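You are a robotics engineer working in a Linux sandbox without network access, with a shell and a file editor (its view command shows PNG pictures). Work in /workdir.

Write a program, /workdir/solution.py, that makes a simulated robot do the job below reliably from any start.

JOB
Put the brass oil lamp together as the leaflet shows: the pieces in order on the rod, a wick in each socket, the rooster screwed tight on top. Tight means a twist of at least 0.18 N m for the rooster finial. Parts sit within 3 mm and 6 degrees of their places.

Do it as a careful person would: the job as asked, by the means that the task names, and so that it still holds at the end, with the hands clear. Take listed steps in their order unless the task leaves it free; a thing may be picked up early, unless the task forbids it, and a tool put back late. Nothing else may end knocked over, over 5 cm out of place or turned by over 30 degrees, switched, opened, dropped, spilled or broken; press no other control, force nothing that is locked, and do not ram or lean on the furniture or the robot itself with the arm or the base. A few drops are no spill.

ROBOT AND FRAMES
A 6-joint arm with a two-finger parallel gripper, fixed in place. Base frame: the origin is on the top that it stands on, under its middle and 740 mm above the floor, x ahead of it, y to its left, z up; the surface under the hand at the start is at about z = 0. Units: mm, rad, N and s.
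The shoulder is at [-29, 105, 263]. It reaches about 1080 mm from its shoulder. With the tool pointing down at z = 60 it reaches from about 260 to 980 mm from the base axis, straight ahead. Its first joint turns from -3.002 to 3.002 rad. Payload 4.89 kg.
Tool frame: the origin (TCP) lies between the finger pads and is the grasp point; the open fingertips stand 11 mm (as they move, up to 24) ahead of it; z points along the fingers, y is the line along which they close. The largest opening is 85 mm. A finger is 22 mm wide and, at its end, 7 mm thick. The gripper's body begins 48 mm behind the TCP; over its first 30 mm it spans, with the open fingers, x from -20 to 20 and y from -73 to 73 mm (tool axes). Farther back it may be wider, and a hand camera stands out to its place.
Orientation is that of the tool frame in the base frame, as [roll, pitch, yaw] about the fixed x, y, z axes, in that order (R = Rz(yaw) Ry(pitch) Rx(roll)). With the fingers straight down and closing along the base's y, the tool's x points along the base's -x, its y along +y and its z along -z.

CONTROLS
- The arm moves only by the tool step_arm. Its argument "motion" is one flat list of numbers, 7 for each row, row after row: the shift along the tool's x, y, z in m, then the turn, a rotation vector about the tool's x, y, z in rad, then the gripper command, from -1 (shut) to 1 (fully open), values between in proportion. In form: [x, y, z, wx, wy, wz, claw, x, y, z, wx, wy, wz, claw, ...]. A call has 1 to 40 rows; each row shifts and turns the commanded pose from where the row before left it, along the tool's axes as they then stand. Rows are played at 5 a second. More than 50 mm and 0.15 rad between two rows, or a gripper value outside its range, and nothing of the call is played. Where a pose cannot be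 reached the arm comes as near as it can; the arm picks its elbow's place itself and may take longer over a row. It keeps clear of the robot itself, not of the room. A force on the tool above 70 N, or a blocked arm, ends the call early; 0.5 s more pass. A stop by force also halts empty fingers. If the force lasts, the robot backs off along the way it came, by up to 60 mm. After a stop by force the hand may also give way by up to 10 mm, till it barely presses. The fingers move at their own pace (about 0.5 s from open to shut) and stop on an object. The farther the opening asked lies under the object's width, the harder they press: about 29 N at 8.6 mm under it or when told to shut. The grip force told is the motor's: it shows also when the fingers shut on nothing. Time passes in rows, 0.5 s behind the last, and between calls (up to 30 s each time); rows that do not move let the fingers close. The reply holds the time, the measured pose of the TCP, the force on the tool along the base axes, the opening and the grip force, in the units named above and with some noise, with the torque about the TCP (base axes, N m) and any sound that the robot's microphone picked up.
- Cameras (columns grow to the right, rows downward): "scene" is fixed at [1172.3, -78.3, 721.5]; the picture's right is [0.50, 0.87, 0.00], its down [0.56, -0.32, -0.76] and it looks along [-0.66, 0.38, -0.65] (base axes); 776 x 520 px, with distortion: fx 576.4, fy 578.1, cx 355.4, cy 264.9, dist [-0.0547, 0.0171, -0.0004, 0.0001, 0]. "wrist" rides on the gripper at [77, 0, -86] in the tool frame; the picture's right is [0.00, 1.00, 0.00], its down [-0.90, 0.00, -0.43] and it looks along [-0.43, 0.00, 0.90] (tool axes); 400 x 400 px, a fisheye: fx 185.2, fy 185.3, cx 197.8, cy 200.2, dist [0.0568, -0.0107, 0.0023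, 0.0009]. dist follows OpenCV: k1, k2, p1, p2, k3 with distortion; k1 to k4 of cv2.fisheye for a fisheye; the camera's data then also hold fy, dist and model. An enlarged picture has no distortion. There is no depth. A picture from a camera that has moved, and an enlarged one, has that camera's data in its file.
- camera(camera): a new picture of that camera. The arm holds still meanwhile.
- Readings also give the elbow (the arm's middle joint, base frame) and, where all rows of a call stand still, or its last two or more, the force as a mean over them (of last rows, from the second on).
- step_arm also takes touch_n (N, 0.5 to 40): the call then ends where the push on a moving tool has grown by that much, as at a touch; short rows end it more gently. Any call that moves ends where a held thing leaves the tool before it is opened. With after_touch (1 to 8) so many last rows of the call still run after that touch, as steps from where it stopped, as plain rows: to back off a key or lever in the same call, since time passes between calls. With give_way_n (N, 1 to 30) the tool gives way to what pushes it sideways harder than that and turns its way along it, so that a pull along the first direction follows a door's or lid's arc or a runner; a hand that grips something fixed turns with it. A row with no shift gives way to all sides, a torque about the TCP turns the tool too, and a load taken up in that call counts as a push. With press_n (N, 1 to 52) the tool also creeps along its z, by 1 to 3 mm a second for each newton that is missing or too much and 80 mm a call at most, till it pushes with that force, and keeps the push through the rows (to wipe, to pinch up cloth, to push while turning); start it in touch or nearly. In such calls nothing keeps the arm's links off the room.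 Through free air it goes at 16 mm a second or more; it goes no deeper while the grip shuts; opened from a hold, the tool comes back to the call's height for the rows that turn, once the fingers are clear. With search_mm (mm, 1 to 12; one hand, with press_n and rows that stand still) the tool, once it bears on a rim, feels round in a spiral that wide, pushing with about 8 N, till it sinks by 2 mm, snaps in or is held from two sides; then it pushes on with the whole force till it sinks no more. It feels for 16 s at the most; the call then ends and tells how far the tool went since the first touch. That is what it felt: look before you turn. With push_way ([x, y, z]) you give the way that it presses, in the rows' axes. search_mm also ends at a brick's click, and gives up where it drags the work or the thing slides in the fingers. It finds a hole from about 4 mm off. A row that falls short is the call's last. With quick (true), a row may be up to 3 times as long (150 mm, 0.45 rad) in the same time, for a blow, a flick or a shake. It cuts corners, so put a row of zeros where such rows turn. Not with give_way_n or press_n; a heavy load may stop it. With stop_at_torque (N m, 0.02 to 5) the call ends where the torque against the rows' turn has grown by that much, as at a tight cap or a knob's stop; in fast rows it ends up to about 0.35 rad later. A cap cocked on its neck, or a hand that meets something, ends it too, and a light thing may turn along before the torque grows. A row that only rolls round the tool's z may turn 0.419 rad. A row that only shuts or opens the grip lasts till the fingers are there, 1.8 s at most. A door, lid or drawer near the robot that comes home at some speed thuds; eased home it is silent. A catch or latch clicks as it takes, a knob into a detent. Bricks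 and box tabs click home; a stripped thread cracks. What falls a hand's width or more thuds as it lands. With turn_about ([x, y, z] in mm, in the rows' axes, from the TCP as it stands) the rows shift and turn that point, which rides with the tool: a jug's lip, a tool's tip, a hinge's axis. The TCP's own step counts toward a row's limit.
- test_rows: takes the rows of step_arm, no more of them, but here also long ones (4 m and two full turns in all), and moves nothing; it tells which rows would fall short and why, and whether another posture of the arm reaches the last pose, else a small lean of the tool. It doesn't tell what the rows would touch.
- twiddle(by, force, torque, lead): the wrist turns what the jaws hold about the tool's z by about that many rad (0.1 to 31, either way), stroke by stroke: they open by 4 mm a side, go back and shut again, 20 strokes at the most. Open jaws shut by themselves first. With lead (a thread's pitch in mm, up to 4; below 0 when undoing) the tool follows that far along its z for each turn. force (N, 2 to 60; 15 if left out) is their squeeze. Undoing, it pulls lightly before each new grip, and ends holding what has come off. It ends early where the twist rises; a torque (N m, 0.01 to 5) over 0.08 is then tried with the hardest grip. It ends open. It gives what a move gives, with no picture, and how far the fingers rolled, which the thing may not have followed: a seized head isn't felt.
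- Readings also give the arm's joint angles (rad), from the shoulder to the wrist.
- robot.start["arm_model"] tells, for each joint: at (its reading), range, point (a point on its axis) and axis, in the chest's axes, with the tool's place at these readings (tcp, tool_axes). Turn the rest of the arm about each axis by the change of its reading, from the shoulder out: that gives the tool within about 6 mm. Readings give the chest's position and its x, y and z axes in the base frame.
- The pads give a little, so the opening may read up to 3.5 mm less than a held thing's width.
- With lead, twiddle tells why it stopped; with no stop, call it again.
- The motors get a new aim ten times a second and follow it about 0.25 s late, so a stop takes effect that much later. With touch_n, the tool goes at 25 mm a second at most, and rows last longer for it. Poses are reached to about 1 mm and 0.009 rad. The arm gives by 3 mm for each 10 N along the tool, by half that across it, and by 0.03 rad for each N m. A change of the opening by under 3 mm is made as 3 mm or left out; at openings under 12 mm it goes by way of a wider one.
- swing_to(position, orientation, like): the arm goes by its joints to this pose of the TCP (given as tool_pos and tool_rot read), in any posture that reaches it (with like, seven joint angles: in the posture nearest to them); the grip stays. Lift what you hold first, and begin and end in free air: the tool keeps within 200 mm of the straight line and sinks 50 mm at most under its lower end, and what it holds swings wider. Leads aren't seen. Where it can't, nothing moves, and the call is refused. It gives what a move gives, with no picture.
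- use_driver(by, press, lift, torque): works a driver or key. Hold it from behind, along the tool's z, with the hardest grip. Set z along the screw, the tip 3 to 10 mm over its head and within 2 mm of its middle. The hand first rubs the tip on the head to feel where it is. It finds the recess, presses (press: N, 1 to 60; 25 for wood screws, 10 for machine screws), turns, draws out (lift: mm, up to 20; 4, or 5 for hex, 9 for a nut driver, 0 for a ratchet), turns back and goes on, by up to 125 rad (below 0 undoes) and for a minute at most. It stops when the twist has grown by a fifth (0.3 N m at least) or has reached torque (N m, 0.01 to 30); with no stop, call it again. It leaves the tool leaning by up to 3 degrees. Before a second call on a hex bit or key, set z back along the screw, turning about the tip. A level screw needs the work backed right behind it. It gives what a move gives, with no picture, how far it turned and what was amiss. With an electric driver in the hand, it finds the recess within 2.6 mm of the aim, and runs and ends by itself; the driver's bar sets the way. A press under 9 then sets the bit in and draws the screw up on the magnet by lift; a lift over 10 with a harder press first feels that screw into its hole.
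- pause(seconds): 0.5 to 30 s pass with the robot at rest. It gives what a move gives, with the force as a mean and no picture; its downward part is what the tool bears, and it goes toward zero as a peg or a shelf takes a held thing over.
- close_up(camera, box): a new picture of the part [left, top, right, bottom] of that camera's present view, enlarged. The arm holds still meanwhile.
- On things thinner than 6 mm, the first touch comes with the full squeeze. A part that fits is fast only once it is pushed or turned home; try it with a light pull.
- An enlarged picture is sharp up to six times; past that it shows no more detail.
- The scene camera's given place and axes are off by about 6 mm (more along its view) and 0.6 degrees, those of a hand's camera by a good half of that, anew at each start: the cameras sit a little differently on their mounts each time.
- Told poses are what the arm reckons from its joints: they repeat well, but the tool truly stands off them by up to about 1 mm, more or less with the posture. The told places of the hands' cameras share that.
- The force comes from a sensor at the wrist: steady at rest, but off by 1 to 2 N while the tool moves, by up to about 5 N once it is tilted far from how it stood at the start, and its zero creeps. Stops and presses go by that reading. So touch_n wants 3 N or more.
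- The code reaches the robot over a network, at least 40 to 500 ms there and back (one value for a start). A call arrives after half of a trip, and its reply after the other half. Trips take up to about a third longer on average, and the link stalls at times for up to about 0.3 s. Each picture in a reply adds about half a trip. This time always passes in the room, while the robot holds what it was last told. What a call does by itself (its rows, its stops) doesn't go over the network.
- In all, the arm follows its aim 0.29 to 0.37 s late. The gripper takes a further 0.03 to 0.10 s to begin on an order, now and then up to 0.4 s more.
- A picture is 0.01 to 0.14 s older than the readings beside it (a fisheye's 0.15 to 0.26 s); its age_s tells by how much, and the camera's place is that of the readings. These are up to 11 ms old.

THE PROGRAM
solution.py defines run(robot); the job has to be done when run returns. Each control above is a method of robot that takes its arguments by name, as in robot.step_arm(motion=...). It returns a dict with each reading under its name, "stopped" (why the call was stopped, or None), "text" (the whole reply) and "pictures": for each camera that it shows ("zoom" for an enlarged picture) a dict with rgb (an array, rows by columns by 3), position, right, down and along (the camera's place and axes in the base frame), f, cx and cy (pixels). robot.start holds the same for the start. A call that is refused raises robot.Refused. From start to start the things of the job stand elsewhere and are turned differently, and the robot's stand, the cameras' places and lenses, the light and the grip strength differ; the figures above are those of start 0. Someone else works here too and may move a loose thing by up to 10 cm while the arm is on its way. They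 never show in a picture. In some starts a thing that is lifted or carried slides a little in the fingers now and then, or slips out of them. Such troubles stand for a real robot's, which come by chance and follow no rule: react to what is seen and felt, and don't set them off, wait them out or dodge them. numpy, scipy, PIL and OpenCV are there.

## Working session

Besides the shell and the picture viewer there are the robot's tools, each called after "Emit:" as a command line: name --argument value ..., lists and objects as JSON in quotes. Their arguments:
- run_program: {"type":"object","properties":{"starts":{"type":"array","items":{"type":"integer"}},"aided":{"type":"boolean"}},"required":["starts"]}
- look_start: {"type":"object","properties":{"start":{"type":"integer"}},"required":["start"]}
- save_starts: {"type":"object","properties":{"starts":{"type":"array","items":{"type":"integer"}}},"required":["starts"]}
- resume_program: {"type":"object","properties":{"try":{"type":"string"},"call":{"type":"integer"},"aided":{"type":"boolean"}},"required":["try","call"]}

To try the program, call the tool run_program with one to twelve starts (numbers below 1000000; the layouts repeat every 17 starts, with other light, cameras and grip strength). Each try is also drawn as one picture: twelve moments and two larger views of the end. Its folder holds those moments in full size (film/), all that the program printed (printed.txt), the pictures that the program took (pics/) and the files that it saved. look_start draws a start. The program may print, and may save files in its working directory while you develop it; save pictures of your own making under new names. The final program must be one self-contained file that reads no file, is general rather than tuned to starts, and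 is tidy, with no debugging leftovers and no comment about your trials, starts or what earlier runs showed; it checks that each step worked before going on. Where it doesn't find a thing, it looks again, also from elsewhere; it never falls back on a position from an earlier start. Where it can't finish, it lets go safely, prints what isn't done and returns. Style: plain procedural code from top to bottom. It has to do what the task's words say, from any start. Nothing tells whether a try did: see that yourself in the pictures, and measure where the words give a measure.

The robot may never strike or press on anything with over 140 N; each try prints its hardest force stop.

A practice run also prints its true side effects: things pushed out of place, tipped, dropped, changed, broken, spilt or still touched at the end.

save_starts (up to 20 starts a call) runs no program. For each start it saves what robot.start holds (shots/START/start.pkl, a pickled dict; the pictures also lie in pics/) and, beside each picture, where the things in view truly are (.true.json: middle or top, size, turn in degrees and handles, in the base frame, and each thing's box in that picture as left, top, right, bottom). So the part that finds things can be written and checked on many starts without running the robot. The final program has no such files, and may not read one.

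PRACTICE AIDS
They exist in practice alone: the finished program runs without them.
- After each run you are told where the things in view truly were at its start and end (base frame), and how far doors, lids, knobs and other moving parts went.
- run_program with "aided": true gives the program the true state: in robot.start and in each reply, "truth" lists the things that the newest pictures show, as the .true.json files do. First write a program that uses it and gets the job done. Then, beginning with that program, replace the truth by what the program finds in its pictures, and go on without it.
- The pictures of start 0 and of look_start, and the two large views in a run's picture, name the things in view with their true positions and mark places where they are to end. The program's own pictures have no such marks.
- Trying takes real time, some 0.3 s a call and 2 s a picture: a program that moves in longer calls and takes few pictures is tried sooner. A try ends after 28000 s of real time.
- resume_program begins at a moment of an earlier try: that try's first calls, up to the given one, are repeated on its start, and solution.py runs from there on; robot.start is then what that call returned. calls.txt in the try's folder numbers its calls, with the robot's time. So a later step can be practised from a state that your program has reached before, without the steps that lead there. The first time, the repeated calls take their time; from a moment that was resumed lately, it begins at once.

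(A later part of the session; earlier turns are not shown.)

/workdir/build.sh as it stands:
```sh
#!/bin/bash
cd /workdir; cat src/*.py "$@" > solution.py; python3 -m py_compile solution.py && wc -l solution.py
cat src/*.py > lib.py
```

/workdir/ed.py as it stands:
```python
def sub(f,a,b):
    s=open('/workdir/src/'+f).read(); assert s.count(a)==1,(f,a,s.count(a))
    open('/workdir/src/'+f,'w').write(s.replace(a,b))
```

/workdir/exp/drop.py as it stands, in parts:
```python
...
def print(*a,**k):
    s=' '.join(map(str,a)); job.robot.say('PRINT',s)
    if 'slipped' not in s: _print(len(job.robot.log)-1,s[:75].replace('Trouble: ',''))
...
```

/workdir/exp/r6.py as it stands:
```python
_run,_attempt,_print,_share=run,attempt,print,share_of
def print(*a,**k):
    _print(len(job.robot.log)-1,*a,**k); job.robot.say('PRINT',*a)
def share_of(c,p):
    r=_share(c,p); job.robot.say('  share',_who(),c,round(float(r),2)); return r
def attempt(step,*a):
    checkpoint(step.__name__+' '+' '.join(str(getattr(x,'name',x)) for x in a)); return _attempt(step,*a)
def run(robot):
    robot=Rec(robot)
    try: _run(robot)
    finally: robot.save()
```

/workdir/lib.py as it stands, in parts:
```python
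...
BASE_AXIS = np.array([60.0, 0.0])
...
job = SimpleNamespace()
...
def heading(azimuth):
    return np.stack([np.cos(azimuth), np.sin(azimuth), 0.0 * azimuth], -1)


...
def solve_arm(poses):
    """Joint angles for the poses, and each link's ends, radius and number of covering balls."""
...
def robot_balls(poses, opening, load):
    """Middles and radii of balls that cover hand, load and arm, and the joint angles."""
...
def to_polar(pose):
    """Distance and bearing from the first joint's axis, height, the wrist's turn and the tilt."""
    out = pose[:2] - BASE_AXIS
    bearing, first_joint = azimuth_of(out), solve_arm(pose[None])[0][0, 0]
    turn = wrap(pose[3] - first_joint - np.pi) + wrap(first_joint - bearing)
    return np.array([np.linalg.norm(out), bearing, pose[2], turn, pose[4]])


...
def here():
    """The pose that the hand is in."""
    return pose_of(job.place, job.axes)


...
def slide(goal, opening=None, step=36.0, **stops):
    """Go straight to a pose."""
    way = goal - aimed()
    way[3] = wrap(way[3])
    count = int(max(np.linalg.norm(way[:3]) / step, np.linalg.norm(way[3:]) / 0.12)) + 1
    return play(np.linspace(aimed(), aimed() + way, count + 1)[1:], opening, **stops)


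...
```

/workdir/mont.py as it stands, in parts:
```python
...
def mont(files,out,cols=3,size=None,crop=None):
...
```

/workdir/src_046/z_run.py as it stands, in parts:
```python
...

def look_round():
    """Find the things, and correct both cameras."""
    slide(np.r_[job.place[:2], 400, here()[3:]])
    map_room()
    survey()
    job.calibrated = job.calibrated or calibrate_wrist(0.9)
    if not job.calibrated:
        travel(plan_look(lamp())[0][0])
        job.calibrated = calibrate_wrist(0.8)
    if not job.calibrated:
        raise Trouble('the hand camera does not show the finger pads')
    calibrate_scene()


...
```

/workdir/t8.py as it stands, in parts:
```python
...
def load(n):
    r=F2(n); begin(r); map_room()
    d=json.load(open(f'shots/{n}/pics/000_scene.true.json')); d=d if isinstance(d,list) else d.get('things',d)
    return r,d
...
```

View /workdir/runs/046_start4010/film.png

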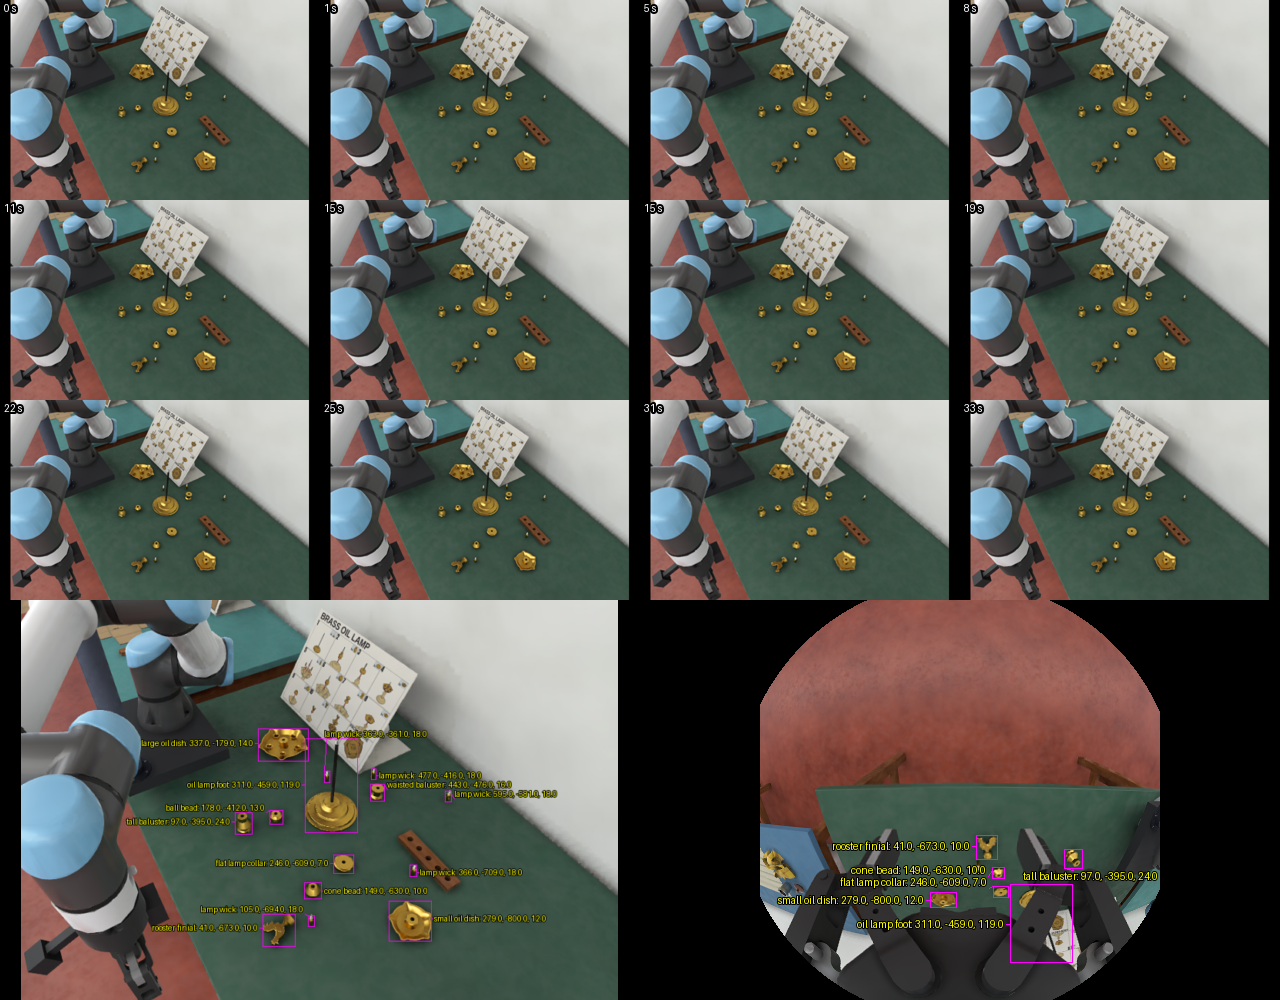

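```bash
cd /workdir && cat > exp/r13.py <<'EOF'
_steps=steps_of_job
def steps_of_job(): return _steps()[:2]
EOF
./build.sh exp/dev.py exp/r6.py exp/r13.py
```

```text
1947 solution.py
```

Emit:
run_program --starts '[4010]' --aided true

```text
start 4010: the program ran to its end; ended at 32 s after 37 calls; force stops 0; side effects: none; picture: runs/047_start4010/film.png
truly, at the start (base frame, mm): oil lamp foot middle [311.0, -459.0, 119.0], turned 91.0 degrees; tall baluster middle [97.0, -395.0, 24.0], turned -8.0 degrees; flat lamp collar middle [246.0, -609.0, 7.0], turned -168.0 degrees; large oil dish middle [337.0, -179.0, 14.0], turned 109.0 degrees; ball bead middle [178.0, -412.0, 13.0], turned -52.0 degrees; waisted baluster middle [443.0, -476.0, 16.0], turned -101.0 degrees; small oil dish middle [279.0, -800.0, 12.0], turned -136.0 degrees; cone bead middle [149.0, -630.0, 10.0], turned -19.0 degrees; lamp wick middle [477.0, -416.0, 18.0], turned 149.0 degrees; lamp wick middle [105.0, -694.0, 18.0], turned 92.0 degrees; lamp wick middle [363.0, -361.0, 18.0], turned 135.0 degrees; lamp wick middle [595.0, -581.0, 18.0], turned 74.0 degrees; lamp wick middle [366.0, -709.0, 18.0], turned -149.0 degrees; rooster finial middle [41.0, -673.0, 10.0], turned -81.0 degrees
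truly, at the end (base frame, mm): oil lamp foot middle [311.0, -459.0, 119.0], turned 91.0 degrees; tall baluster middle [97.0, -395.0, 24.0], turned -8.0 degrees; flat lamp collar middle [246.0, -609.0, 7.0], turned -168.0 degrees; large oil dish middle [337.0, -179.0, 14.0], turned 109.0 degrees; ball bead middle [178.0, -412.0, 13.0], turned -52.0 degrees; waisted baluster middle [443.0, -476.0, 16.0], turned -101.0 degrees; small oil dish middle [279.0, -800.0, 12.0], turned -136.0 degrees; cone bead middle [149.0, -630.0, 10.0], turned -19.0 degrees; lamp wick middle [477.0, -416.0, 18.0], turned 149.0 degrees; lamp wick middle [105.0, -694.0, 18.0], turned 92.0 degrees; lamp wick middle [363.0, -361.0, 18.0], turned 135.0 degrees; lamp wick middle [595.0, -581.0, 18.0], turned 74.0 degrees; lamp wick middle [366.0, -709.0, 18.0], turned -149.0 degrees; rooster finial middle [41.0, -673.0, 10.0], turned -81.0 degrees
3 Trouble: the arm did not get where it was sent (None).
7 Trouble: the arm did not get where it was sent (None).
11 Trouble: the arm did not get where it was sent (None).
15 Trouble: the arm did not get where it was sent (None).
19 Trouble: the arm did not get where it was sent (None).
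23 Trouble: the arm did not get where it was sent (None).
27 Trouble: the arm did not get where it was sent (None).
31 Trouble: the arm did not get where it was sent (None).
37 Not done: find the parts; make room round the foot.
```

```bash
cd /workdir && head -12 runs/047_start4010/trace.txt | cut -c1-250; python3 - <<'EOF'
import pickle,numpy as np
L=pickle.load(open('runs/047_start4010/log.pkl','rb'))
for i in (0,1,3,4,5):
    n,k,o=L[i]; print(i,n,np.round(np.array(k.get('motion',[])).reshape(-1,7),4)); print(o['text'][:900]); print()
EOF
```

```text
0 CHECKPOINT look_round 
1 step_arm look_round<attempt t 0.9 n 5 [-198.5 -750.1  302.5] err [  0.3   0.  -97.5] F [ 0.2 -0.4 -0.1] T [ 0.07  0.03 -0.01] w 85.2   
3 step_arm travel<park t 2.4 n 40 [-198.5 -750.1  302.4] err [-803.5 -594.8  -75.4] F [ 0.4 -0.2 -0.1] T [0.05 0.05 0.  ] w 85.2   
3 PRINT Trouble: the arm did not get where it was sent (None).
4 step_arm recover<attempt t 3.3 n 5 [-198.5 -750.2  303.5] err [  0.   -0.1 -26.5] F [ 0.1 -0.2 -0.2] T [ 0.05  0.02 -0.01] w 85.2   
5 step_arm look_round<attempt t 4.3 n 5 [-198.5 -750.3  303.5] err [  0.   -0.1 -96.5] F [ 0.2 -0.2 -0.3] T [ 0.05  0.02 -0.01] w 85.2   
7 step_arm travel<park t 5.7 n 40 [-198.5 -750.3  303.5] err [-803.5 -595.   -74.3] F [ 0.2 -0.6 -0.4] T [0.11 0.02 0.  ] w 85.2   
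7 PRINT Trouble: the arm did not get where it was sent (None).
8 step_arm recover<attempt t 6.7 n 5 [-198.5 -750.3  303.5] err [  0.    0.  -26.5] F [ 0.3 -0.3  0.1] T [ 0.07  0.04 -0.01] w 85.2   
9 step_arm look_round<attempt t 7.7 n 5 [-198.5 -750.3  303.5] err [  0.    0.  -96.5] F [ 0.2 -0.1  0. ] T [0.03 0.02 0.  ] w 85.2   
11 step_arm travel<park t 9.1 n 40 [-198.5 -750.3  303.5] err [-803.5 -595.   -74.3] F [ 0.2 -0.4  0. ] T [ 0.08  0.03 -0.01] w 85.2   
11 PRINT Trouble: the arm did not get where it was sent (None).
0 start []
time_s: 0.0
tool_pos: [-198.8, -750.1, 300.8]
tool_rot: [-3.141, 0.0, -3.141]
contact_force: [0.0, 0.0, 0.0]
wrist_torque: [0.0, 0.0, 0.0]
gripper_width: 85.2
finger_force: 0.1
joint angles: [-2.073, 0.754, 0.0, 0.894, 1.648, 1.571, -2.073]
elbow: [-74.0, -259.2, 573.1]
chest position: [-0.0, -0.1, 263.0]
chest axes: [[1.0, 0.0, 0.0], [0.0, 1.0, 0.0], [0.0, 0.0, 1.0]]

1 step_arm [[-0.00e+00 -0.00e+00 -3.31e-02 -6.00e-04 -0.00e+00  0.00e+00  1.00e+00]
 [-0.00e+00  0.00e+00 -3.31e-02  0.00e+00  0.00e+00  0.00e+00  1.00e+00]
 [-0.00e+00  0.00e+00 -3.31e-02  0.00e+00  0.00e+00  0.00e+00  1.00e+00]
 [ 0.00e+00  0.00e+00  0.00e+00  0.00e+00  0.00e+00  0.00e+00  1.00e+00]
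 [ 0.00e+00  0.00e+00  0.00e+00  0.00e+00  0.00e+00  0.00e+00  1.00e+00]]
time_s: 0.9
tool_pos: [-198.5, -750.1, 302.5]
tool_rot: [-3.141, 0.0, -3.141]
contact_force: [0.2, -0.4, -0.1]
wrist_torque: [0.07, 0.03, -0.01]
gripper_width: 85.2
finger_force: 0.1
joint angles: [-2.072, 0.754, 0.0, 0.888, 1.644, 1.571, -2.073]
elbow: [-74.0, -259.2, 573.1]
out of reach, approached as far as the arm can: row 1 (row 1: the arm would meet the robot's body; short by 32.0 mm and 0.0 rad)
joints allow a turn about the tool's z of: [5.061, -0.873]
chest position: [-0.0, -0.1, 263.0]
chest axes: [[1.0, 0.0, 0.0], [0.0, 1.0, 0.0], [0.0, 0.0, 1.0]]

3 step_arm [[-0.00e+00 -0.00e+00 -2.37e-02 -6.00e-04 -0.00e+00  0.00e+00  1.00e+00]
 [-0.00e+00  0.00e+00 -2.38e-02  0.00e+00  0.00e+00  0.00e+00  1.00e+00]
 [-3.31e-02 -1.10e-02  0.00e+00 -0.00e+00  0.00e+00 -4.40e-02  1.00e+00]
 [-3.31e-02 -1.10e-02  0.00e+00 -0.00e+00  0.00e+00 -4.40e-02  1.00e+00]
 [-3.32e-02 -1.10e-02  0.00e+00 -0.00e+00  0.00e+00 -4.40e-02  1.00e+00]
 [-3.32e-02 -1.10e-02  0.00e+00 -0.00e+00  0.00e+00 -4.40e-02  1.00e+00]
 [-3.32e-02 -1.10e-02  0.00e+00 -0.00e+00  0.00e+00 -4.40e-02  1.00e+00]
 [-3.32e-02 -1.10e-02  0.00e+00 -0.00e+00  0.00e+00 -4.40e-02  1.00e+00]
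 [-3.32e-02 -1.10e-02  0.00e+00 -0.00e+00  0.00e+00 -4.40e-02  1.00e+00]
 [-3.32e-02 -1.10e-02  0.00e+00 -0.00e+00  0.00e+00 -4.40e-02  1.00e+00]
 [-3.32e-02 -1.11e-02  0.00e+00 -0.00e+00  0.00e+00 -4.40e-02  1.00e+00]
 [-3.33e-02 -1.11e-02  0.00e+00 -0.00e+00  0.00e+00 -4.40e-02  1.00e+00]
 [-3.33e-02 -1.11e-02  0.00e+00 -0.00e+00  0.00e+00 -4.40e-02  1.00e+00]
 [-3.33e-02 -1.11e-02  0.00e+00 -0.00e+00  0.00e+00 -4.40e-02  1.00e+00]
 [-3.33e-02 -1.11e-02  0.00e+00 -0.00e+00  0.00e+00 -4.40e-02  1.00e+00]
 [-3.33e-02 -1.11e-02  0.00e+00 -0.00e+00  0.00e+00 -4.40e-02  1.00e+00]
 [-3.33e-02 -1.11e-02  0.00e+00 -0.00e+00  0.00e+00 -4.40e-02  1.00e+00]
 [-3.34e-02 -1.11e-02  0.00e+00 -0.00e+00  0.00e+00 -4.40e-02  1.00e+00]
 [-3.34e-02 -1.11e-02  0.00e+00 -0.00e+00  0.00e+00 -4.40e-02  1.00e+00]
 [-3.34e-02 -1.11e-02  0.00e+00 -0.00e+00  0.00e+00 -4.40e-02  1.00e+00]
 [-3.51e-02  1.00e-03 -1.40e-03  0.00e+00  0.00e+00  1.12e-02  1.00e+00]
 [-3.45e-02  2.90e-03 -1.40e-03  0.00e+00  0.00e+00  1.12e-02  1.00e+00]
 [-3.38e-02  4.90e-03 -1.40e-03  0.00e+00  0.00e+00  1.12e-02  1.00e+00]
 [-3.30e-02  6.70e-03 -1.40e-03  0.00e+00  0.00e+00  1.12e-02  1.00e+00]
 [-3.22e-02  8.50e-03 -1.40e-03  0.00e+00  0.00e+00  1.12e-02  1.00e+00]
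 [-3.12e-02  1.02e-02 -1.40e-03  0.00e+00  0.00e+00  1.12e-02  1.00e+00]
 [-3.01e-02  1.18e-02 -1.40e-03  0.00e+00  0.00e+00  1.12e-02  1.00e+00]
 [-2.90e-02  1.34e-02 -1.40e-03  0.00e+00  0.00e+00  1.12e-02  1.00e+00]
 [-2.77e-02  1.48e-02 -1.40e-03  0.00e+00  0.00e+00  1.12e-02  1.00e+00]
 [-2.64e-02  1.62e-02 -1.40e-03  0.00e+00  0.00e+00  1.12e-02  1.00e+00]
 [-2.51e-02  1.75e-02 -1.40e-03  0.00e+00  0.00e+00  1.12e-02  1.00e+00]
 [-2.36e-02  1.86e-02 -1.40e-03  0.00e+00  0.00e+00  1.12e-02  1.00e+00]
 [-2.21e-02  1.97e-02 -1.40e-03  0.00e+00  0.00e+00  1.12e-02  1.00e+00]
 [-2.06e-02  2.07e-02 -1.40e-03  0.00e+00  0.00e+00  1.12e-02  1.00e+00]
 [-1.91e-02  2.15e-02 -1.40e-03  0.00e+00  0.00e+00  1.12e-02  1.00e+00]
 [-1.75e-02  2.23e-02 -1.40e-03  0.00e+00  0.00e+00  1.12e-02  1.00e+00]
 [-1.58e-02  2.29e-02 -1.40e-03  0.00e+00  0.00e+00  1.12e-02  1.00e+00]
 [-1.42e-02  2.35e-02 -1.40e-03  0.00e+00  0.00e+00  1.12e-02  1.00e+00]
 [-1.26e-02  2.39e-02 -1.40e-03  0.00e+00  0.00e+00  1.12e-02  1.00e+00]
 [-1.09e-02  2.42e-02 -1.40e-03  0.00e+00  0.00e+00  1.12e-02  1.00e+00]]
time_s: 2.4
tool_pos: [-198.5, -750.1, 302.4]
tool_rot: [-3.141, 0.0, -3.141]
contact_force: [0.4, -0.2, -0.1]
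wrist_torque: [0.05, 0.05, 0.0]
gripper_width: 85.2
finger_force: 0.0
joint angles: [-2.072, 0.754, 0.0, 0.888, 1.644, 1.571, -2.073]
elbow: [-74.0, -259.2, 573.1]
out of reach, approached as far as the arm can: row 1 (row 1: the arm would meet the robot's body; short by 24.0 mm and 0.0 rad)
joints allow a turn about the tool's z of: [5.061, -0.873]
chest position: [-0.0, -0.1, 263.0]
chest axes: [[1.0, 0.0, 0.0], [0.0, 1.0, 0.0], [0.0, 0.0, 1.0]]

4 step_arm [[-0.0e+00 -0.0e+00 -9.2e-03 -6.0e-04 -0.0e+00  0.0e+00  1.0e+00]
 [-0.0e+00  0.0e+00 -9.2e-03  0.0e+00  0.0e+00  0.0e+00  1.0e+00]
 [-0.0e+00  0.0e+00 -9.2e-03  0.0e+00  0.0e+00  0.0e+00  1.0e+00]
 [ 0.0e+00  0.0e+00  0.0e+00  0.0e+00  0.0e+00  0.0e+00  1.0e+00]
 [ 0.0e+00  0.0e+00  0.0e+00  0.0e+00  0.0e+00  0.0e+00  1.0e+00]]
time_s: 3.3
tool_pos: [-198.5, -750.2, 303.5]
tool_rot: [-3.141, 0.0, -3.141]
contact_force: [0.1, -0.2, -0.2]
wrist_torque: [0.05, 0.02, -0.01]
gripper_width: 85.2
finger_force: 0.0
joint angles: [-2.072, 0.754, 0.0, 0.887, 1.641, 1.571, -2.073]
elbow: [-74.1, -258.0, 573.0]
out of reach, approached as far as the arm can: row 1 (row 1: the arm would meet the robot's body; short by 8.0 mm and 0.0 rad)
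joints allow a turn about the tool's z of: [5.061, -0.873]
chest position: [-0.0, -0.1, 263.0]
chest axes: [[1.0, 0.0, 0.0], [0.0, 1.0, 0.0], [0.0, 0.0, 1.0]]

5 step_arm [[-0.00e+00 -0.00e+00 -3.22e-02 -6.00e-04 -0.00e+00  0.00e+00  1.00e+00]
 [-0.00e+00  0.00e+00 -3.22e-02  0.00e+00  0.00e+00  0.00e+00  1.00e+00]
 [-0.00e+00  0.00e+00 -3.22e-02  0.00e+00  0.00e+00  0.00e+00  1.00e+00]
 [ 0.00e+00  0.00e+00  0.00e+00  0.00e+00  0.00e+00  0.00e+00  1.00e+00]
 [ 0.00e+00  0.00e+00  0.00e+00  0.00e+00  0.00e+00  0.00e+00  1.00e+00]]
time_s: 4.3
tool_pos: [-198.5, -750.3, 303.5]
tool_rot: [-3.141, 0.0, -3.141]
contact_force: [0.2, -0.2, -0.3]
wrist_torque: [0.05, 0.02, -0.01]
gripper_width: 85.2
finger_force: 0.1
joint angles: [-2.072, 0.754, 0.0, 0.887, 1.641, 1.571, -2.073]
elbow: [-73.9, -259.0, 573.0]
out of reach, approached as far as the arm can: row 1 (row 1: the arm would meet the robot's body; short by 32.0 mm and 0.0 rad)
joints allow a turn about the tool's z of: [5.061, -0.873]
chest position: [-0.0, -0.1, 263.0]
chest axes: [[1.0, 0.0, 0.0], [0.0, 1.0, 0.0], [0.0, 0.0, 1.0]]
```

Emit:
save_starts --starts '[5000,5001,5002,5003,5004,5005,5006,5007,5008,5009,5010,5011,5012,5013,5014,5015,5016,5017,5018,5019]'

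```text
shots/5000: start.pkl, pics/000_scene.true.json, pics/000_wrist.true.json
shots/5001: start.pkl, pics/000_scene.true.json, pics/000_wrist.true.json
shots/5002: start.pkl, pics/000_scene.true.json, pics/000_wrist.true.json
shots/5003: start.pkl, pics/000_scene.true.json, pics/000_wrist.true.json
shots/5004: start.pkl, pics/000_scene.true.json, pics/000_wrist.true.json
shots/5005: start.pkl, pics/000_scene.true.json, pics/000_wrist.true.json
shots/5006: start.pkl, pics/000_scene.true.json, pics/000_wrist.true.json
shots/5007: start.pkl, pics/000_scene.true.json, pics/000_wrist.true.json
shots/5008: start.pkl, pics/000_scene.true.json, pics/000_wrist.true.json
shots/5009: start.pkl, pics/000_scene.true.json, pics/000_wrist.true.json
shots/5010: start.pkl, pics/000_scene.true.json, pics/000_wrist.true.json
shots/5011: start.pkl, pics/000_scene.true.json, pics/000_wrist.true.json
shots/5012: start.pkl, pics/000_scene.true.json, pics/000_wrist.true.json
shots/5013: start.pkl, pics/000_scene.true.json, pics/000_wrist.true.json
shots/5014: start.pkl, pics/000_scene.true.json, pics/000_wrist.true.json
shots/5015: start.pkl, pics/000_scene.true.json, pics/000_wrist.true.json
shots/5016: start.pkl, pics/000_scene.true.json, pics/000_wrist.true.json
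shots/5017: start.pkl, pics/000_scene.true.json, pics/000_wrist.true.json
shots/5018: start.pkl, pics/000_scene.true.json, pics/000_wrist.true.json
shots/5019: start.pkl, pics/000_scene.true.json, pics/000_wrist.true.json
```

```bash
cd /workdir && cat mont.py; ls runs/046_start4004/film runs/046_start4004/pics | head -20; ls runs/046_start4004/pics | tail -4
```

```text
import cv2,numpy as np,sys,glob
def mont(files,out,cols=3,size=None,crop=None):
    ims=[cv2.imread(x) if isinstance(x,str) else x for x in files]
    if crop: ims=[i[crop[1]:crop[3],crop[0]:crop[2]] for i in ims]
    if size is None: size=(ims[0].shape[1],ims[0].shape[0])
    res=[]
    for i in ims:
        s=min(size[0]/i.shape[1],size[1]/i.shape[0])
        j=cv2.resize(i,(int(i.shape[1]*s),int(i.shape[0]*s)),interpolation=cv2.INTER_AREA if s<1 else cv2.INTER_CUBIC)
        c=np.zeros((size[1],size[0],3),np.uint8); c[:j.shape[0],:j.shape[1]]=j; res.append(c)
    while len(res)%cols: res.append(np.zeros_like(res[0]))
    cv2.imwrite(out,np.vstack([np.hstack(res[i:i+cols]) for i in range(0,len(res),cols)]))
runs/046_start4004/film:
00_0s.png
01_31s.png
02_82s.png
03_122s.png
04_162s.png
05_226s.png
06_356s.png
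07_496s.png
08_616s.png
09_724s.png
10_910s.png
11_1056s.png

runs/046_start4004/pics:
000_scene.json
000_scene.png
000_wrist.json
000_wrist.png
002_scene.json
531_zoom.json
531_zoom.png
533_zoom.json
533_zoom.png
```

Emit:
save_starts --starts '[5020,5021,5022,5023,5024,5025,5026,5027,5028,5029,5030,5031,5032,5033,5034,5035,5036,5037,5038,5039]'

```text
shots/5020: start.pkl, pics/000_scene.true.json, pics/000_wrist.true.json
shots/5021: start.pkl, pics/000_scene.true.json, pics/000_wrist.true.json
shots/5022: start.pkl, pics/000_scene.true.json, pics/000_wrist.true.json
shots/5023: start.pkl, pics/000_scene.true.json, pics/000_wrist.true.json
shots/5024: start.pkl, pics/000_scene.true.json, pics/000_wrist.true.json
shots/5025: start.pkl, pics/000_scene.true.json, pics/000_wrist.true.json
shots/5026: start.pkl, pics/000_scene.true.json, pics/000_wrist.true.json
shots/5027: start.pkl, pics/000_scene.true.json, pics/000_wrist.true.json
shots/5028: start.pkl, pics/000_scene.true.json, pics/000_wrist.true.json
shots/5029: start.pkl, pics/000_scene.true.json, pics/000_wrist.true.json
shots/5030: start.pkl, pics/000_scene.true.json, pics/000_wrist.true.json
shots/5031: start.pkl, pics/000_scene.true.json, pics/000_wrist.true.json
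shots/5032: start.pkl, pics/000_scene.true.json, pics/000_wrist.true.json
shots/5033: start.pkl, pics/000_scene.true.json, pics/000_wrist.true.json
shots/5034: start.pkl, pics/000_scene.true.json, pics/000_wrist.true.json
shots/5035: start.pkl, pics/000_scene.true.json, pics/000_wrist.true.json
shots/5036: start.pkl, pics/000_scene.true.json, pics/000_wrist.true.json
shots/5037: start.pkl, pics/000_scene.true.json, pics/000_wrist.true.json
shots/5038: start.pkl, pics/000_scene.true.json, pics/000_wrist.true.json
shots/5039: start.pkl, pics/000_scene.true.json, pics/000_wrist.true.json
```

```bash
cd /workdir && cat > t30.py <<'EOF'
import pickle,glob,json,numpy as np,os
from lib import *
rows=[]
for f in sorted(glob.glob('shots/*/start.pkl')):
    s=pickle.load(open(f,'rb')); n=int(f.split('/')[1]); rows.append((n%17,n,np.array(s['tool_pos']),s['tool_rot'],s['joint angles']))
for f in sorted(glob.glob('runs/*/pics/000_wrist.json')):
    n=int(f.split('start')[1].split('/')[0])
    if any(r[1]==n for r in rows): continue
    j=json.load(open(f)); p=np.array(j['position'])-[-77,0,86]
    if abs(j['along'][0]-0.43)<0.02 and abs(j['along'][1])<0.02: rows.append((n%17,n,p,None,None))
for l,n,p,r,q in sorted(rows,key=lambda r:(r[0],r[1])):
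    pose=np.r_[p,np.pi,0]
    m,rad,j=robot_balls(pose[None],85,np.empty((0,4)))
    g=(np.hypot(m[0,:,0]+85,m[0,:,1]+175)-45-rad).min()
    print(l,n,p.round(),np.round(r,1) if r is not None and abs(abs(r[2])-3.14)>0.02 else '','q',j[0].round(2),'pole gap',round(g))
EOF
python3 t30.py > /tmp/starts.txt; wc -l /tmp/starts.txt; awk '{print $NF, $0}' /tmp/starts.txt | sort -n | head -14; grep "^15 " /tmp/starts.txt; grep "^3 " /tmp/starts.txt
```

```text
160 /tmp/starts.txt
-48 5 5 [ -33. -516.  312.]  q [-2.01  0.09  1.83  1.92  1.57 -2.01] pole gap -48
-46 5 5020 [ -50. -558.  325.]  q [-2.    0.18  1.68  1.87  1.57 -2.  ] pole gap -46
-43 8 2014 [ -39. -559.  348.]  q [-1.99  0.17  1.64  1.81  1.57 -1.99] pole gap -43
-41 14 4009 [ -28. -536.  318.]  q [-1.98  0.13  1.76  1.89  1.57 -1.98] pole gap -41
-38 8 5006 [ -30. -560.  269.]  q [-1.97  0.23  1.78  2.01  1.57 -1.97] pole gap -38
-37 8 1028 [   1. -487.  260.]  q [-1.97  0.06  2.    2.06  1.57 -1.97] pole gap -37
-28 15 4010 [-198. -750.  301.]  q [-2.07  0.75  0.89  1.65  1.57 -2.07] pole gap -28
-25 5 5003 [   4. -560.  288.]  q [-1.91  0.2   1.76  1.96  1.57 -1.91] pole gap -25
-24 8 8 [-232. -741.  228.]  q [-2.11  0.79  1.01  1.8   1.57 -2.11] pole gap -24
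-21 15 1018 [-150. -761.  324.]  q [-2.01  0.74  0.86  1.6   1.57 -2.01] pole gap -21
-20 15 3024 [-152. -761.  309.]  q [-2.01  0.74  0.9   1.64  1.57 -2.01] pole gap -20
-18 15 5013 [  31. -536.  347.]  q [-1.88  0.09  1.73  1.82  1.57 -1.88] pole gap -18
-16 15 1001 [-131. -765.  305.]  q [-1.99  0.74  0.91  1.65  1.57 -1.99] pole gap -16
-15 14 1034 [  27. -572.  337.]  q [-1.86  0.19  1.65  1.83  1.57 -1.86] pole gap -15
15 15 [ 363. -446.  301.]  q [-1.23  0.13  1.81  1.94  1.57 -1.23] pole gap 91
15 1001 [-131. -765.  305.]  q [-1.99  0.74  0.91  1.65  1.57 -1.99] pole gap -16
15 1018 [-150. -761.  324.]  q [-2.01  0.74  0.86  1.6   1.57 -2.01] pole gap -21
15 1035 [ 432. -142.  308.]  q [-0.71 -0.23  2.13  1.9   1.57 -0.71] pole gap 122
15 2021 [ 541. -275.  287.]  q [-0.76  0.18  1.79  1.97  1.57 -0.76] pole gap 129
15 3024 [-152. -761.  309.]  q [-2.01  0.74  0.9   1.64  1.57 -2.01] pole gap -20
15 4010 [-198. -750.  301.]  q [-2.07  0.75  0.89  1.65  1.57 -2.07] pole gap -28
15 5013 [  31. -536.  347.]  q [-1.88  0.09  1.73  1.82  1.57 -1.88] pole gap -18
15 5030 [ 172. -453.  286.]  q [-1.62 -0.03  2.02  1.99  1.57 -1.62] pole gap 32
3 3 [479. -62. 298.]  q [-0.47 -0.15  2.09  1.95  1.57 -0.47] pole gap 117
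3 1006 [332. 289. 351.]  q [ 0.47 -0.26  2.04  1.78  1.57  0.47] pole gap 26
3 1023 [589. -65. 354.]  q [-0.38  0.08  1.72  1.8   1.57 -0.38] pole gap 134
3 1040 [244. 413. 337.]  q [ 0.85 -0.11  1.95  1.84  1.57  0.85] pole gap 69
3 2009 [531. 279. 336.]  q [0.29 0.13 1.72 1.85 1.57 0.29] pole gap 164
3 3012 [466. 240. 340.]  q [ 0.25 -0.06  1.9   1.84  1.57  0.25] pole gap 100
3 3029 [397. 466. 255.]  q [0.71 0.26 1.78 2.04 1.57 0.71] pole gap 202
3 5001 [116. 435. 249.]  q [ 1.13 -0.05  2.15  2.1   1.57  1.13] pole gap 88
3 5018 [322. 367. 297.]  q [ 0.65 -0.08  2.03  1.96  1.57  0.65] pole gap 85
3 5035 [262. 472. 276.]  q [0.9  0.1  1.92 2.01 1.57 0.9 ] pole gap 154
3 30008 [326. 522. 301.]  q [0.87 0.24 1.68 1.92 1.57 0.87] pole gap 184
```

```bash
cd /workdir && cat > ends.py <<'EOF'
import sys,cv2,numpy as np
from mont import mont
ims=[]
for r in sys.argv[1:]:
    im=cv2.imread(f'runs/{r}/film.png')[600:]
    cv2.putText(im,r,(5,390),0,0.7,(255,255,255),2); ims.append(im)
mont(ims,'/tmp/ends.png',cols=1)
EOF
python3 ends.py 046_start4004 046_start4006 046_start4008
```

```text
(no output)
```

View /tmp/ends.png

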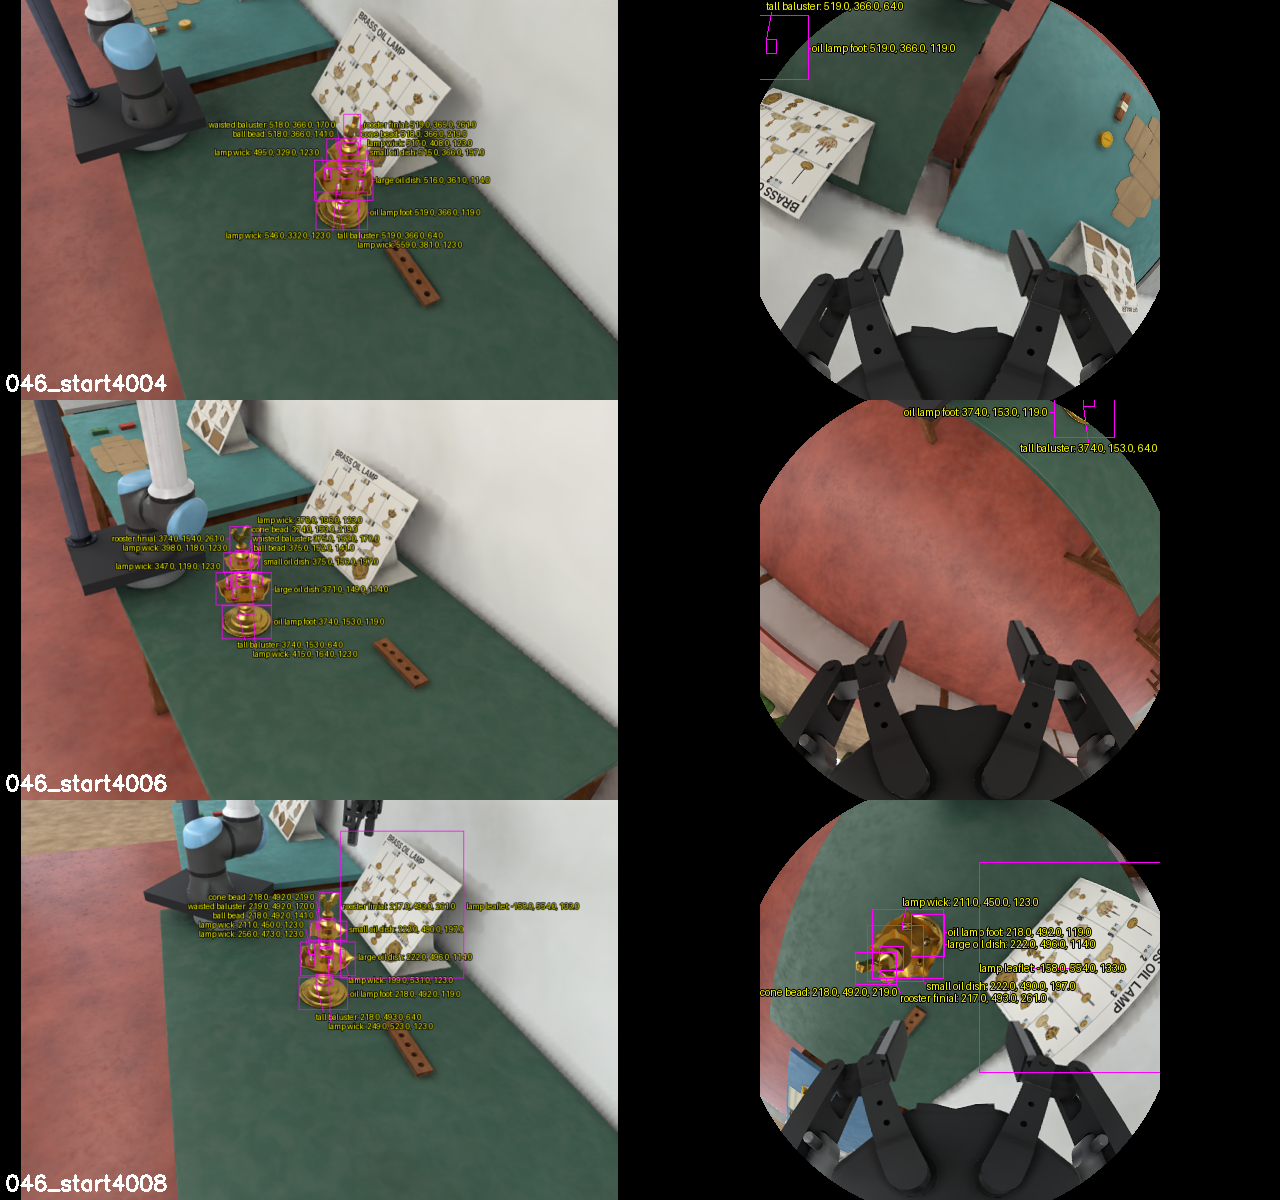

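```bash
cd /workdir && cat >> t30.py <<'EOF'
P=np.array([np.r_[r[2],np.pi,0] for r in rows]); Q=P.copy(); Q[:,2]=400
for A in (P,Q):
    J=solve_arm(A)[0]; print('min',J.min(0).round(2),'max',J.max(0).round(2))
print('z',P[:,2].min(),P[:,2].max(),'far',np.linalg.norm(P[:,:2]-BASE_AXIS,axis=1).min(),np.linalg.norm(P[:,:2]-BASE_AXIS,axis=1).max())
J=solve_arm(Q)[0]
for k in np.argsort(J[:,2])[:8]: print(rows[k][:3],J[k].round(2))
EOF
python3 t30.py | tail -11; grep -v "^[0-9]* [0-9]* \[[^]]*\]  q" /tmp/starts.txt | head
```

```text
min [-2.11 -0.3   0.83  1.56  1.57 -2.11] max [1.9  0.79 2.26 2.1  1.57 1.9 ]
min [-2.11 -0.34  0.58  1.37  1.57 -2.11] max [1.9  0.79 1.97 1.69 1.57 1.9 ]
z 227.9 357.7 far 373.895453302123 796.0320659370451
(8, 8, array([-231.6, -740.7,  227.9])) [-2.11  0.79  0.58  1.37  1.57 -2.11]
(15, 4010, array([-198.1, -750. ,  300.7])) [-2.07  0.77  0.6   1.38  1.57 -2.07]
(15, 3024, array([-151.5, -760.6,  309. ])) [-2.01  0.76  0.63  1.39  1.57 -2.01]
(15, 1018, array([-150. , -760.9,  324.1])) [-2.01  0.76  0.63  1.39  1.57 -2.01]
(15, 1001, array([-130.9, -764.6,  305.4])) [-1.99  0.75  0.64  1.39  1.57 -1.99]
(5, 1025, array([-123.3, -766.3,  296.9])) [-1.98  0.75  0.64  1.39  1.57 -1.98]
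(8, 3017, array([-111. , -768.2,  343.1])) [-1.96  0.75  0.65  1.4   1.57 -1.96]
(13, 1016, array([-142.4,  619.6,  344.6])) [1.68 0.35 1.27 1.62 1.57 1.68]
```

```bash
cd /workdir && cat > e1.py <<'EOF'
from ed import sub
sub('z_run.py', '''def look_round():
    """Find the things, and correct both cameras."""
    slide(np.r_[job.place[:2], 400, here()[3:]])
''', '''def lift_hand():
    """Lift the hand high.  An arm that is turned as far as the stand's pole swings a little away from it."""
    far, bearing = to_polar(here())[:2]
    if solve_arm(here()[None])[0][0, 0] < -1.8:
        bearing += 0.12
    slide(np.r_[BASE_AXIS + far * heading(bearing)[:2], 400, here()[3:]])


def look_round():
    """Find the things, and correct both cameras."""
    lift_hand()
''')
EOF
python3 e1.py && ./build.sh exp/dev.py exp/r6.py exp/r13.py; awk '{print $NF, $0}' /tmp/starts.txt | sort -n | sed -n 15,26p
```

```text
1955 solution.py
-14 5 1025 [-123. -766.  297.]  q [-1.98  0.74  0.93  1.67  1.57 -1.98] pole gap -14
-12 8 3017 [-111. -768.  343.]  q [-1.96  0.73  0.83  1.56  1.57 -1.96] pole gap -12
-2 8 1011 [  64. -591.  251.]  q [-1.79  0.3   1.74  2.04  1.57 -1.79] pole gap -2
9 6 1009 [-141.  432.  345.]  q [ 1.72 -0.05  1.88  1.83  1.57  1.72] pole gap 9
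26 3 1006 [332. 289. 351.]  q [ 0.47 -0.26  2.04  1.78  1.57  0.47] pole gap 26
32 15 5030 [ 172. -453.  286.]  q [-1.62 -0.03  2.02  1.99  1.57 -1.62] pole gap 32
32 5 5037 [ 171. -486.  331.]  q [-1.62  0.01  1.86  1.87  1.57 -1.62] pole gap 32
32 6 2012 [241. 380. 352.]  q [ 0.8  -0.2   1.99  1.79  1.57  0.8 ] pole gap 32
41 8 5023 [ 196. -607.  340.]  q [-1.57  0.3   1.5   1.8   1.57 -1.57] pole gap 41
51 14 1000 [ 234. -596.  290.]  q [-1.51  0.33  1.59  1.92  1.57 -1.51] pole gap 51
56 8 4003 [ 239. -465.  287.]  q [-1.48  0.05  1.94  1.99  1.57 -1.48] pole gap 56
59 1 3010 [ 250. -494.  262.]  q [-1.46  0.15  1.9   2.05  1.57 -1.46] pole gap 59
```

Emit:
run_program --starts '[4010,5020,8,5006]' --aided true

```text
start 4010: the program ran to its end; ended at 46 s after 31 calls; force stops 0; side effects: none; picture: runs/050_start4010/film.png
truly, at the start (base frame, mm): oil lamp foot middle [311.0, -459.0, 119.0], turned 91.0 degrees; tall baluster middle [97.0, -395.0, 24.0], turned -8.0 degrees; flat lamp collar middle [246.0, -609.0, 7.0], turned -168.0 degrees; large oil dish middle [337.0, -179.0, 14.0], turned 109.0 degrees; ball bead middle [178.0, -412.0, 13.0], turned -52.0 degrees; waisted baluster middle [443.0, -476.0, 16.0], turned -101.0 degrees; small oil dish middle [279.0, -800.0, 12.0], turned -136.0 degrees; cone bead middle [149.0, -630.0, 10.0], turned -19.0 degrees; lamp wick middle [477.0, -416.0, 18.0], turned 149.0 degrees; lamp wick middle [105.0, -694.0, 18.0], turned 92.0 degrees; lamp wick middle [363.0, -361.0, 18.0], turned 135.0 degrees; lamp wick middle [595.0, -581.0, 18.0], turned 74.0 degrees; lamp wick middle [366.0, -709.0, 18.0], turned -149.0 degrees; rooster finial middle [41.0, -673.0, 10.0], turned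 -81.0 degrees
truly, at the end (base frame, mm): oil lamp foot middle [311.0, -459.0, 119.0], turned 91.0 degrees; tall baluster middle [97.0, -395.0, 24.0], turned -8.0 degrees; flat lamp collar middle [246.0, -609.0, 7.0], turned -168.0 degrees; large oil dish middle [337.0, -179.0, 14.0], turned 109.0 degrees; ball bead middle [178.0, -412.0, 13.0], turned -52.0 degrees; waisted baluster middle [443.0, -476.0, 16.0], turned -101.0 degrees; small oil dish middle [279.0, -800.0, 12.0], turned -136.0 degrees; cone bead middle [149.0, -630.0, 10.0], turned -19.0 degrees; lamp wick middle [477.0, -416.0, 18.0], turned 149.0 degrees; lamp wick middle [105.0, -694.0, 18.0], turned 92.0 degrees; lamp wick middle [363.0, -361.0, 18.0], turned 135.0 degrees; lamp wick middle [595.0, -581.0, 18.0], turned 74.0 degrees; lamp wick middle [366.0, -709.0, 18.0], turned -149.0 degrees; rooster finial middle [41.0, -673.0, 10.0], turned -81.0 degrees; lamp leaflet middle [542.0, -174.0, 133.0], turned -89.0 degrees
31 The lamp is assembled and the rooster is tight.

start 5020: the program ran to its end; ended at 44 s after 38 calls; force stops 0; side effects: none; picture: runs/050_start5020/film.png
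truly, at the start (base frame, mm): oil lamp foot middle [258.0, -525.0, 119.0], turned -74.0 degrees; tall baluster middle [231.0, -394.0, 24.0], turned -108.0 degrees; flat lamp collar middle [108.0, -677.0, 7.0], turned -4.0 degrees; large oil dish middle [368.0, -166.0, 14.0], turned 116.0 degrees; ball bead middle [143.0, -299.0, 13.0], turned 17.0 degrees; waisted baluster middle [496.0, -536.0, 16.0], turned -57.0 degrees; small oil dish middle [195.0, -797.0, 12.0], turned 158.0 degrees; cone bead middle [133.0, -361.0, 10.0], turned 154.0 degrees; lamp wick middle [594.0, -708.0, 18.0], turned -71.0 degrees; lamp wick middle [484.0, -700.0, 18.0], turned -23.0 degrees; lamp wick middle [292.0, -691.0, 18.0], turned -166.0 degrees; lamp wick middle [493.0, -818.0, 18.0], turned 10.0 degrees; lamp wick middle [389.0, -899.0, 18.0], turned 164.0 degrees; rooster finial middle [45.0, -577.0, 10.0], turned 2.0 degrees
truly, at the end (base frame, mm): oil lamp foot middle [258.0, -525.0, 119.0], turned -74.0 degrees; tall baluster middle [231.0, -394.0, 24.0], turned -108.0 degrees; flat lamp collar middle [108.0, -677.0, 7.0], turned -4.0 degrees; large oil dish middle [368.0, -166.0, 14.0], turned 116.0 degrees; ball bead middle [143.0, -299.0, 13.0], turned 17.0 degrees; waisted baluster middle [496.0, -536.0, 16.0], turned -57.0 degrees; small oil dish middle [195.0, -797.0, 12.0], turned 158.0 degrees; cone bead middle [133.0, -361.0, 10.0], turned 154.0 degrees; lamp wick middle [594.0, -708.0, 18.0], turned -71.0 degrees; lamp wick middle [484.0, -700.0, 18.0], turned -23.0 degrees; lamp wick middle [292.0, -691.0, 18.0], turned -166.0 degrees; lamp wick middle [493.0, -818.0, 18.0], turned 10.0 degrees; lamp wick middle [389.0, -899.0, 18.0], turned 164.0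 degrees; rooster finial middle [45.0, -577.0, 10.0], turned 2.0 degrees; lamp leaflet middle [588.0, -190.0, 133.0], turned -90.0 degrees
38 The lamp is assembled and the rooster is tight.

start 8: the program ran to its end; ended at 44 s after 30 calls; force stops 0; side effects: none; picture: runs/050_start8/film.png
truly, at the start (base frame, mm): oil lamp foot middle [295.0, -544.0, 119.0], turned -168.0 degrees; tall baluster middle [23.0, -329.0, 24.0], turned 29.0 degrees; flat lamp collar middle [82.0, -739.0, 7.0], turned -110.0 degrees; large oil dish middle [243.0, -202.0, 14.0], turned 156.0 degrees; ball bead middle [50.0, -628.0, 13.0], turned -53.0 degrees; waisted baluster middle [98.0, -560.0, 16.0], turned -146.0 degrees; small oil dish middle [242.0, -925.0, 12.0], turned -102.0 degrees; cone bead middle [240.0, -365.0, 10.0], turned -98.0 degrees; lamp wick middle [167.0, -583.0, 18.0], turned 63.0 degrees; lamp wick middle [143.0, -405.0, 18.0], turned -176.0 degrees; lamp wick middle [244.0, -734.0, 18.0], turned -49.0 degrees; lamp wick middle [213.0, -679.0, 18.0], turned -145.0 degrees; lamp wick middle [257.0, -689.0, 18.0], turned -155.0 degrees; rooster finial middle [456.0, -715.0, 10.0], turned 22.0 degrees
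truly, at the end (base frame, mm): oil lamp foot middle [295.0, -544.0, 119.0], turned -168.0 degrees; tall baluster middle [23.0, -329.0, 24.0], turned 29.0 degrees; flat lamp collar middle [82.0, -739.0, 7.0], turned -110.0 degrees; large oil dish middle [243.0, -202.0, 14.0], turned 156.0 degrees; ball bead middle [50.0, -628.0, 13.0], turned -53.0 degrees; waisted baluster middle [98.0, -560.0, 16.0], turned -146.0 degrees; small oil dish middle [242.0, -925.0, 12.0], turned -102.0 degrees; cone bead middle [240.0, -365.0, 10.0], turned -98.0 degrees; lamp wick middle [167.0, -583.0, 18.0], turned 63.0 degrees; lamp wick middle [143.0, -405.0, 18.0], turned -176.0 degrees; lamp wick middle [244.0, -734.0, 18.0], turned -49.0 degrees; lamp wick middle [213.0, -679.0, 18.0], turned -145.0 degrees; lamp wick middle [257.0, -689.0, 18.0], turned -155.0 degrees; rooster finial middle [456.0, -715.0, 10.0], turned 22.0 degrees; lamp leaflet middle [499.0, -384.0, 133.0], turned -91.0 degrees
30 The lamp is assembled and the rooster is tight.

start 5006: the program ran to its end; ended at 29 s after 28 calls; force stops 0; side effects: none; picture: runs/050_start5006/film.png
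truly, at the start (base frame, mm): oil lamp foot middle [295.0, -544.0, 119.0], turned -168.0 degrees; tall baluster middle [23.0, -329.0, 24.0], turned 29.0 degrees; flat lamp collar middle [82.0, -739.0, 7.0], turned -110.0 degrees; large oil dish middle [243.0, -202.0, 14.0], turned 156.0 degrees; ball bead middle [50.0, -628.0, 13.0], turned -53.0 degrees; waisted baluster middle [98.0, -560.0, 16.0], turned -146.0 degrees; small oil dish middle [242.0, -925.0, 12.0], turned -102.0 degrees; cone bead middle [240.0, -365.0, 10.0], turned -98.0 degrees; lamp wick middle [167.0, -583.0, 18.0], turned 63.0 degrees; lamp wick middle [143.0, -405.0, 18.0], turned -176.0 degrees; lamp wick middle [244.0, -734.0, 18.0], turned -49.0 degrees; lamp wick middle [213.0, -679.0, 18.0], turned -145.0 degrees; lamp wick middle [257.0, -689.0, 18.0], turned -155.0 degrees; rooster finial middle [456.0, -715.0, 10.0], turned 22.0 degrees
truly, at the end (base frame, mm): oil lamp foot middle [295.0, -544.0, 119.0], turned -168.0 degrees; tall baluster middle [23.0, -329.0, 24.0], turned 29.0 degrees; flat lamp collar middle [82.0, -739.0, 7.0], turned -110.0 degrees; large oil dish middle [243.0, -202.0, 14.0], turned 156.0 degrees; ball bead middle [50.0, -628.0, 13.0], turned -53.0 degrees; waisted baluster middle [98.0, -560.0, 16.0], turned -146.0 degrees; small oil dish middle [242.0, -925.0, 12.0], turned -102.0 degrees; cone bead middle [240.0, -365.0, 10.0], turned -98.0 degrees; lamp wick middle [167.0, -583.0, 18.0], turned 63.0 degrees; lamp wick middle [143.0, -405.0, 18.0], turned -176.0 degrees; lamp wick middle [244.0, -734.0, 18.0], turned -49.0 degrees; lamp wick middle [213.0, -679.0, 18.0], turned -145.0 degrees; lamp wick middle [257.0, -689.0, 18.0], turned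 -155.0 degrees; rooster finial middle [456.0, -715.0, 10.0], turned 22.0 degrees; lamp leaflet middle [499.0, -384.0, 133.0], turned -91.0 degrees
28 The lamp is assembled and the rooster is tight.
```

```bash
cd /workdir && ./build.sh && awk 'length>120{print FILENAME": "FNR}' solution.py; rm -rf src_051; cp -r src src_051; cp solution.py v/sol_051.py
```

```text
1896 solution.py
```

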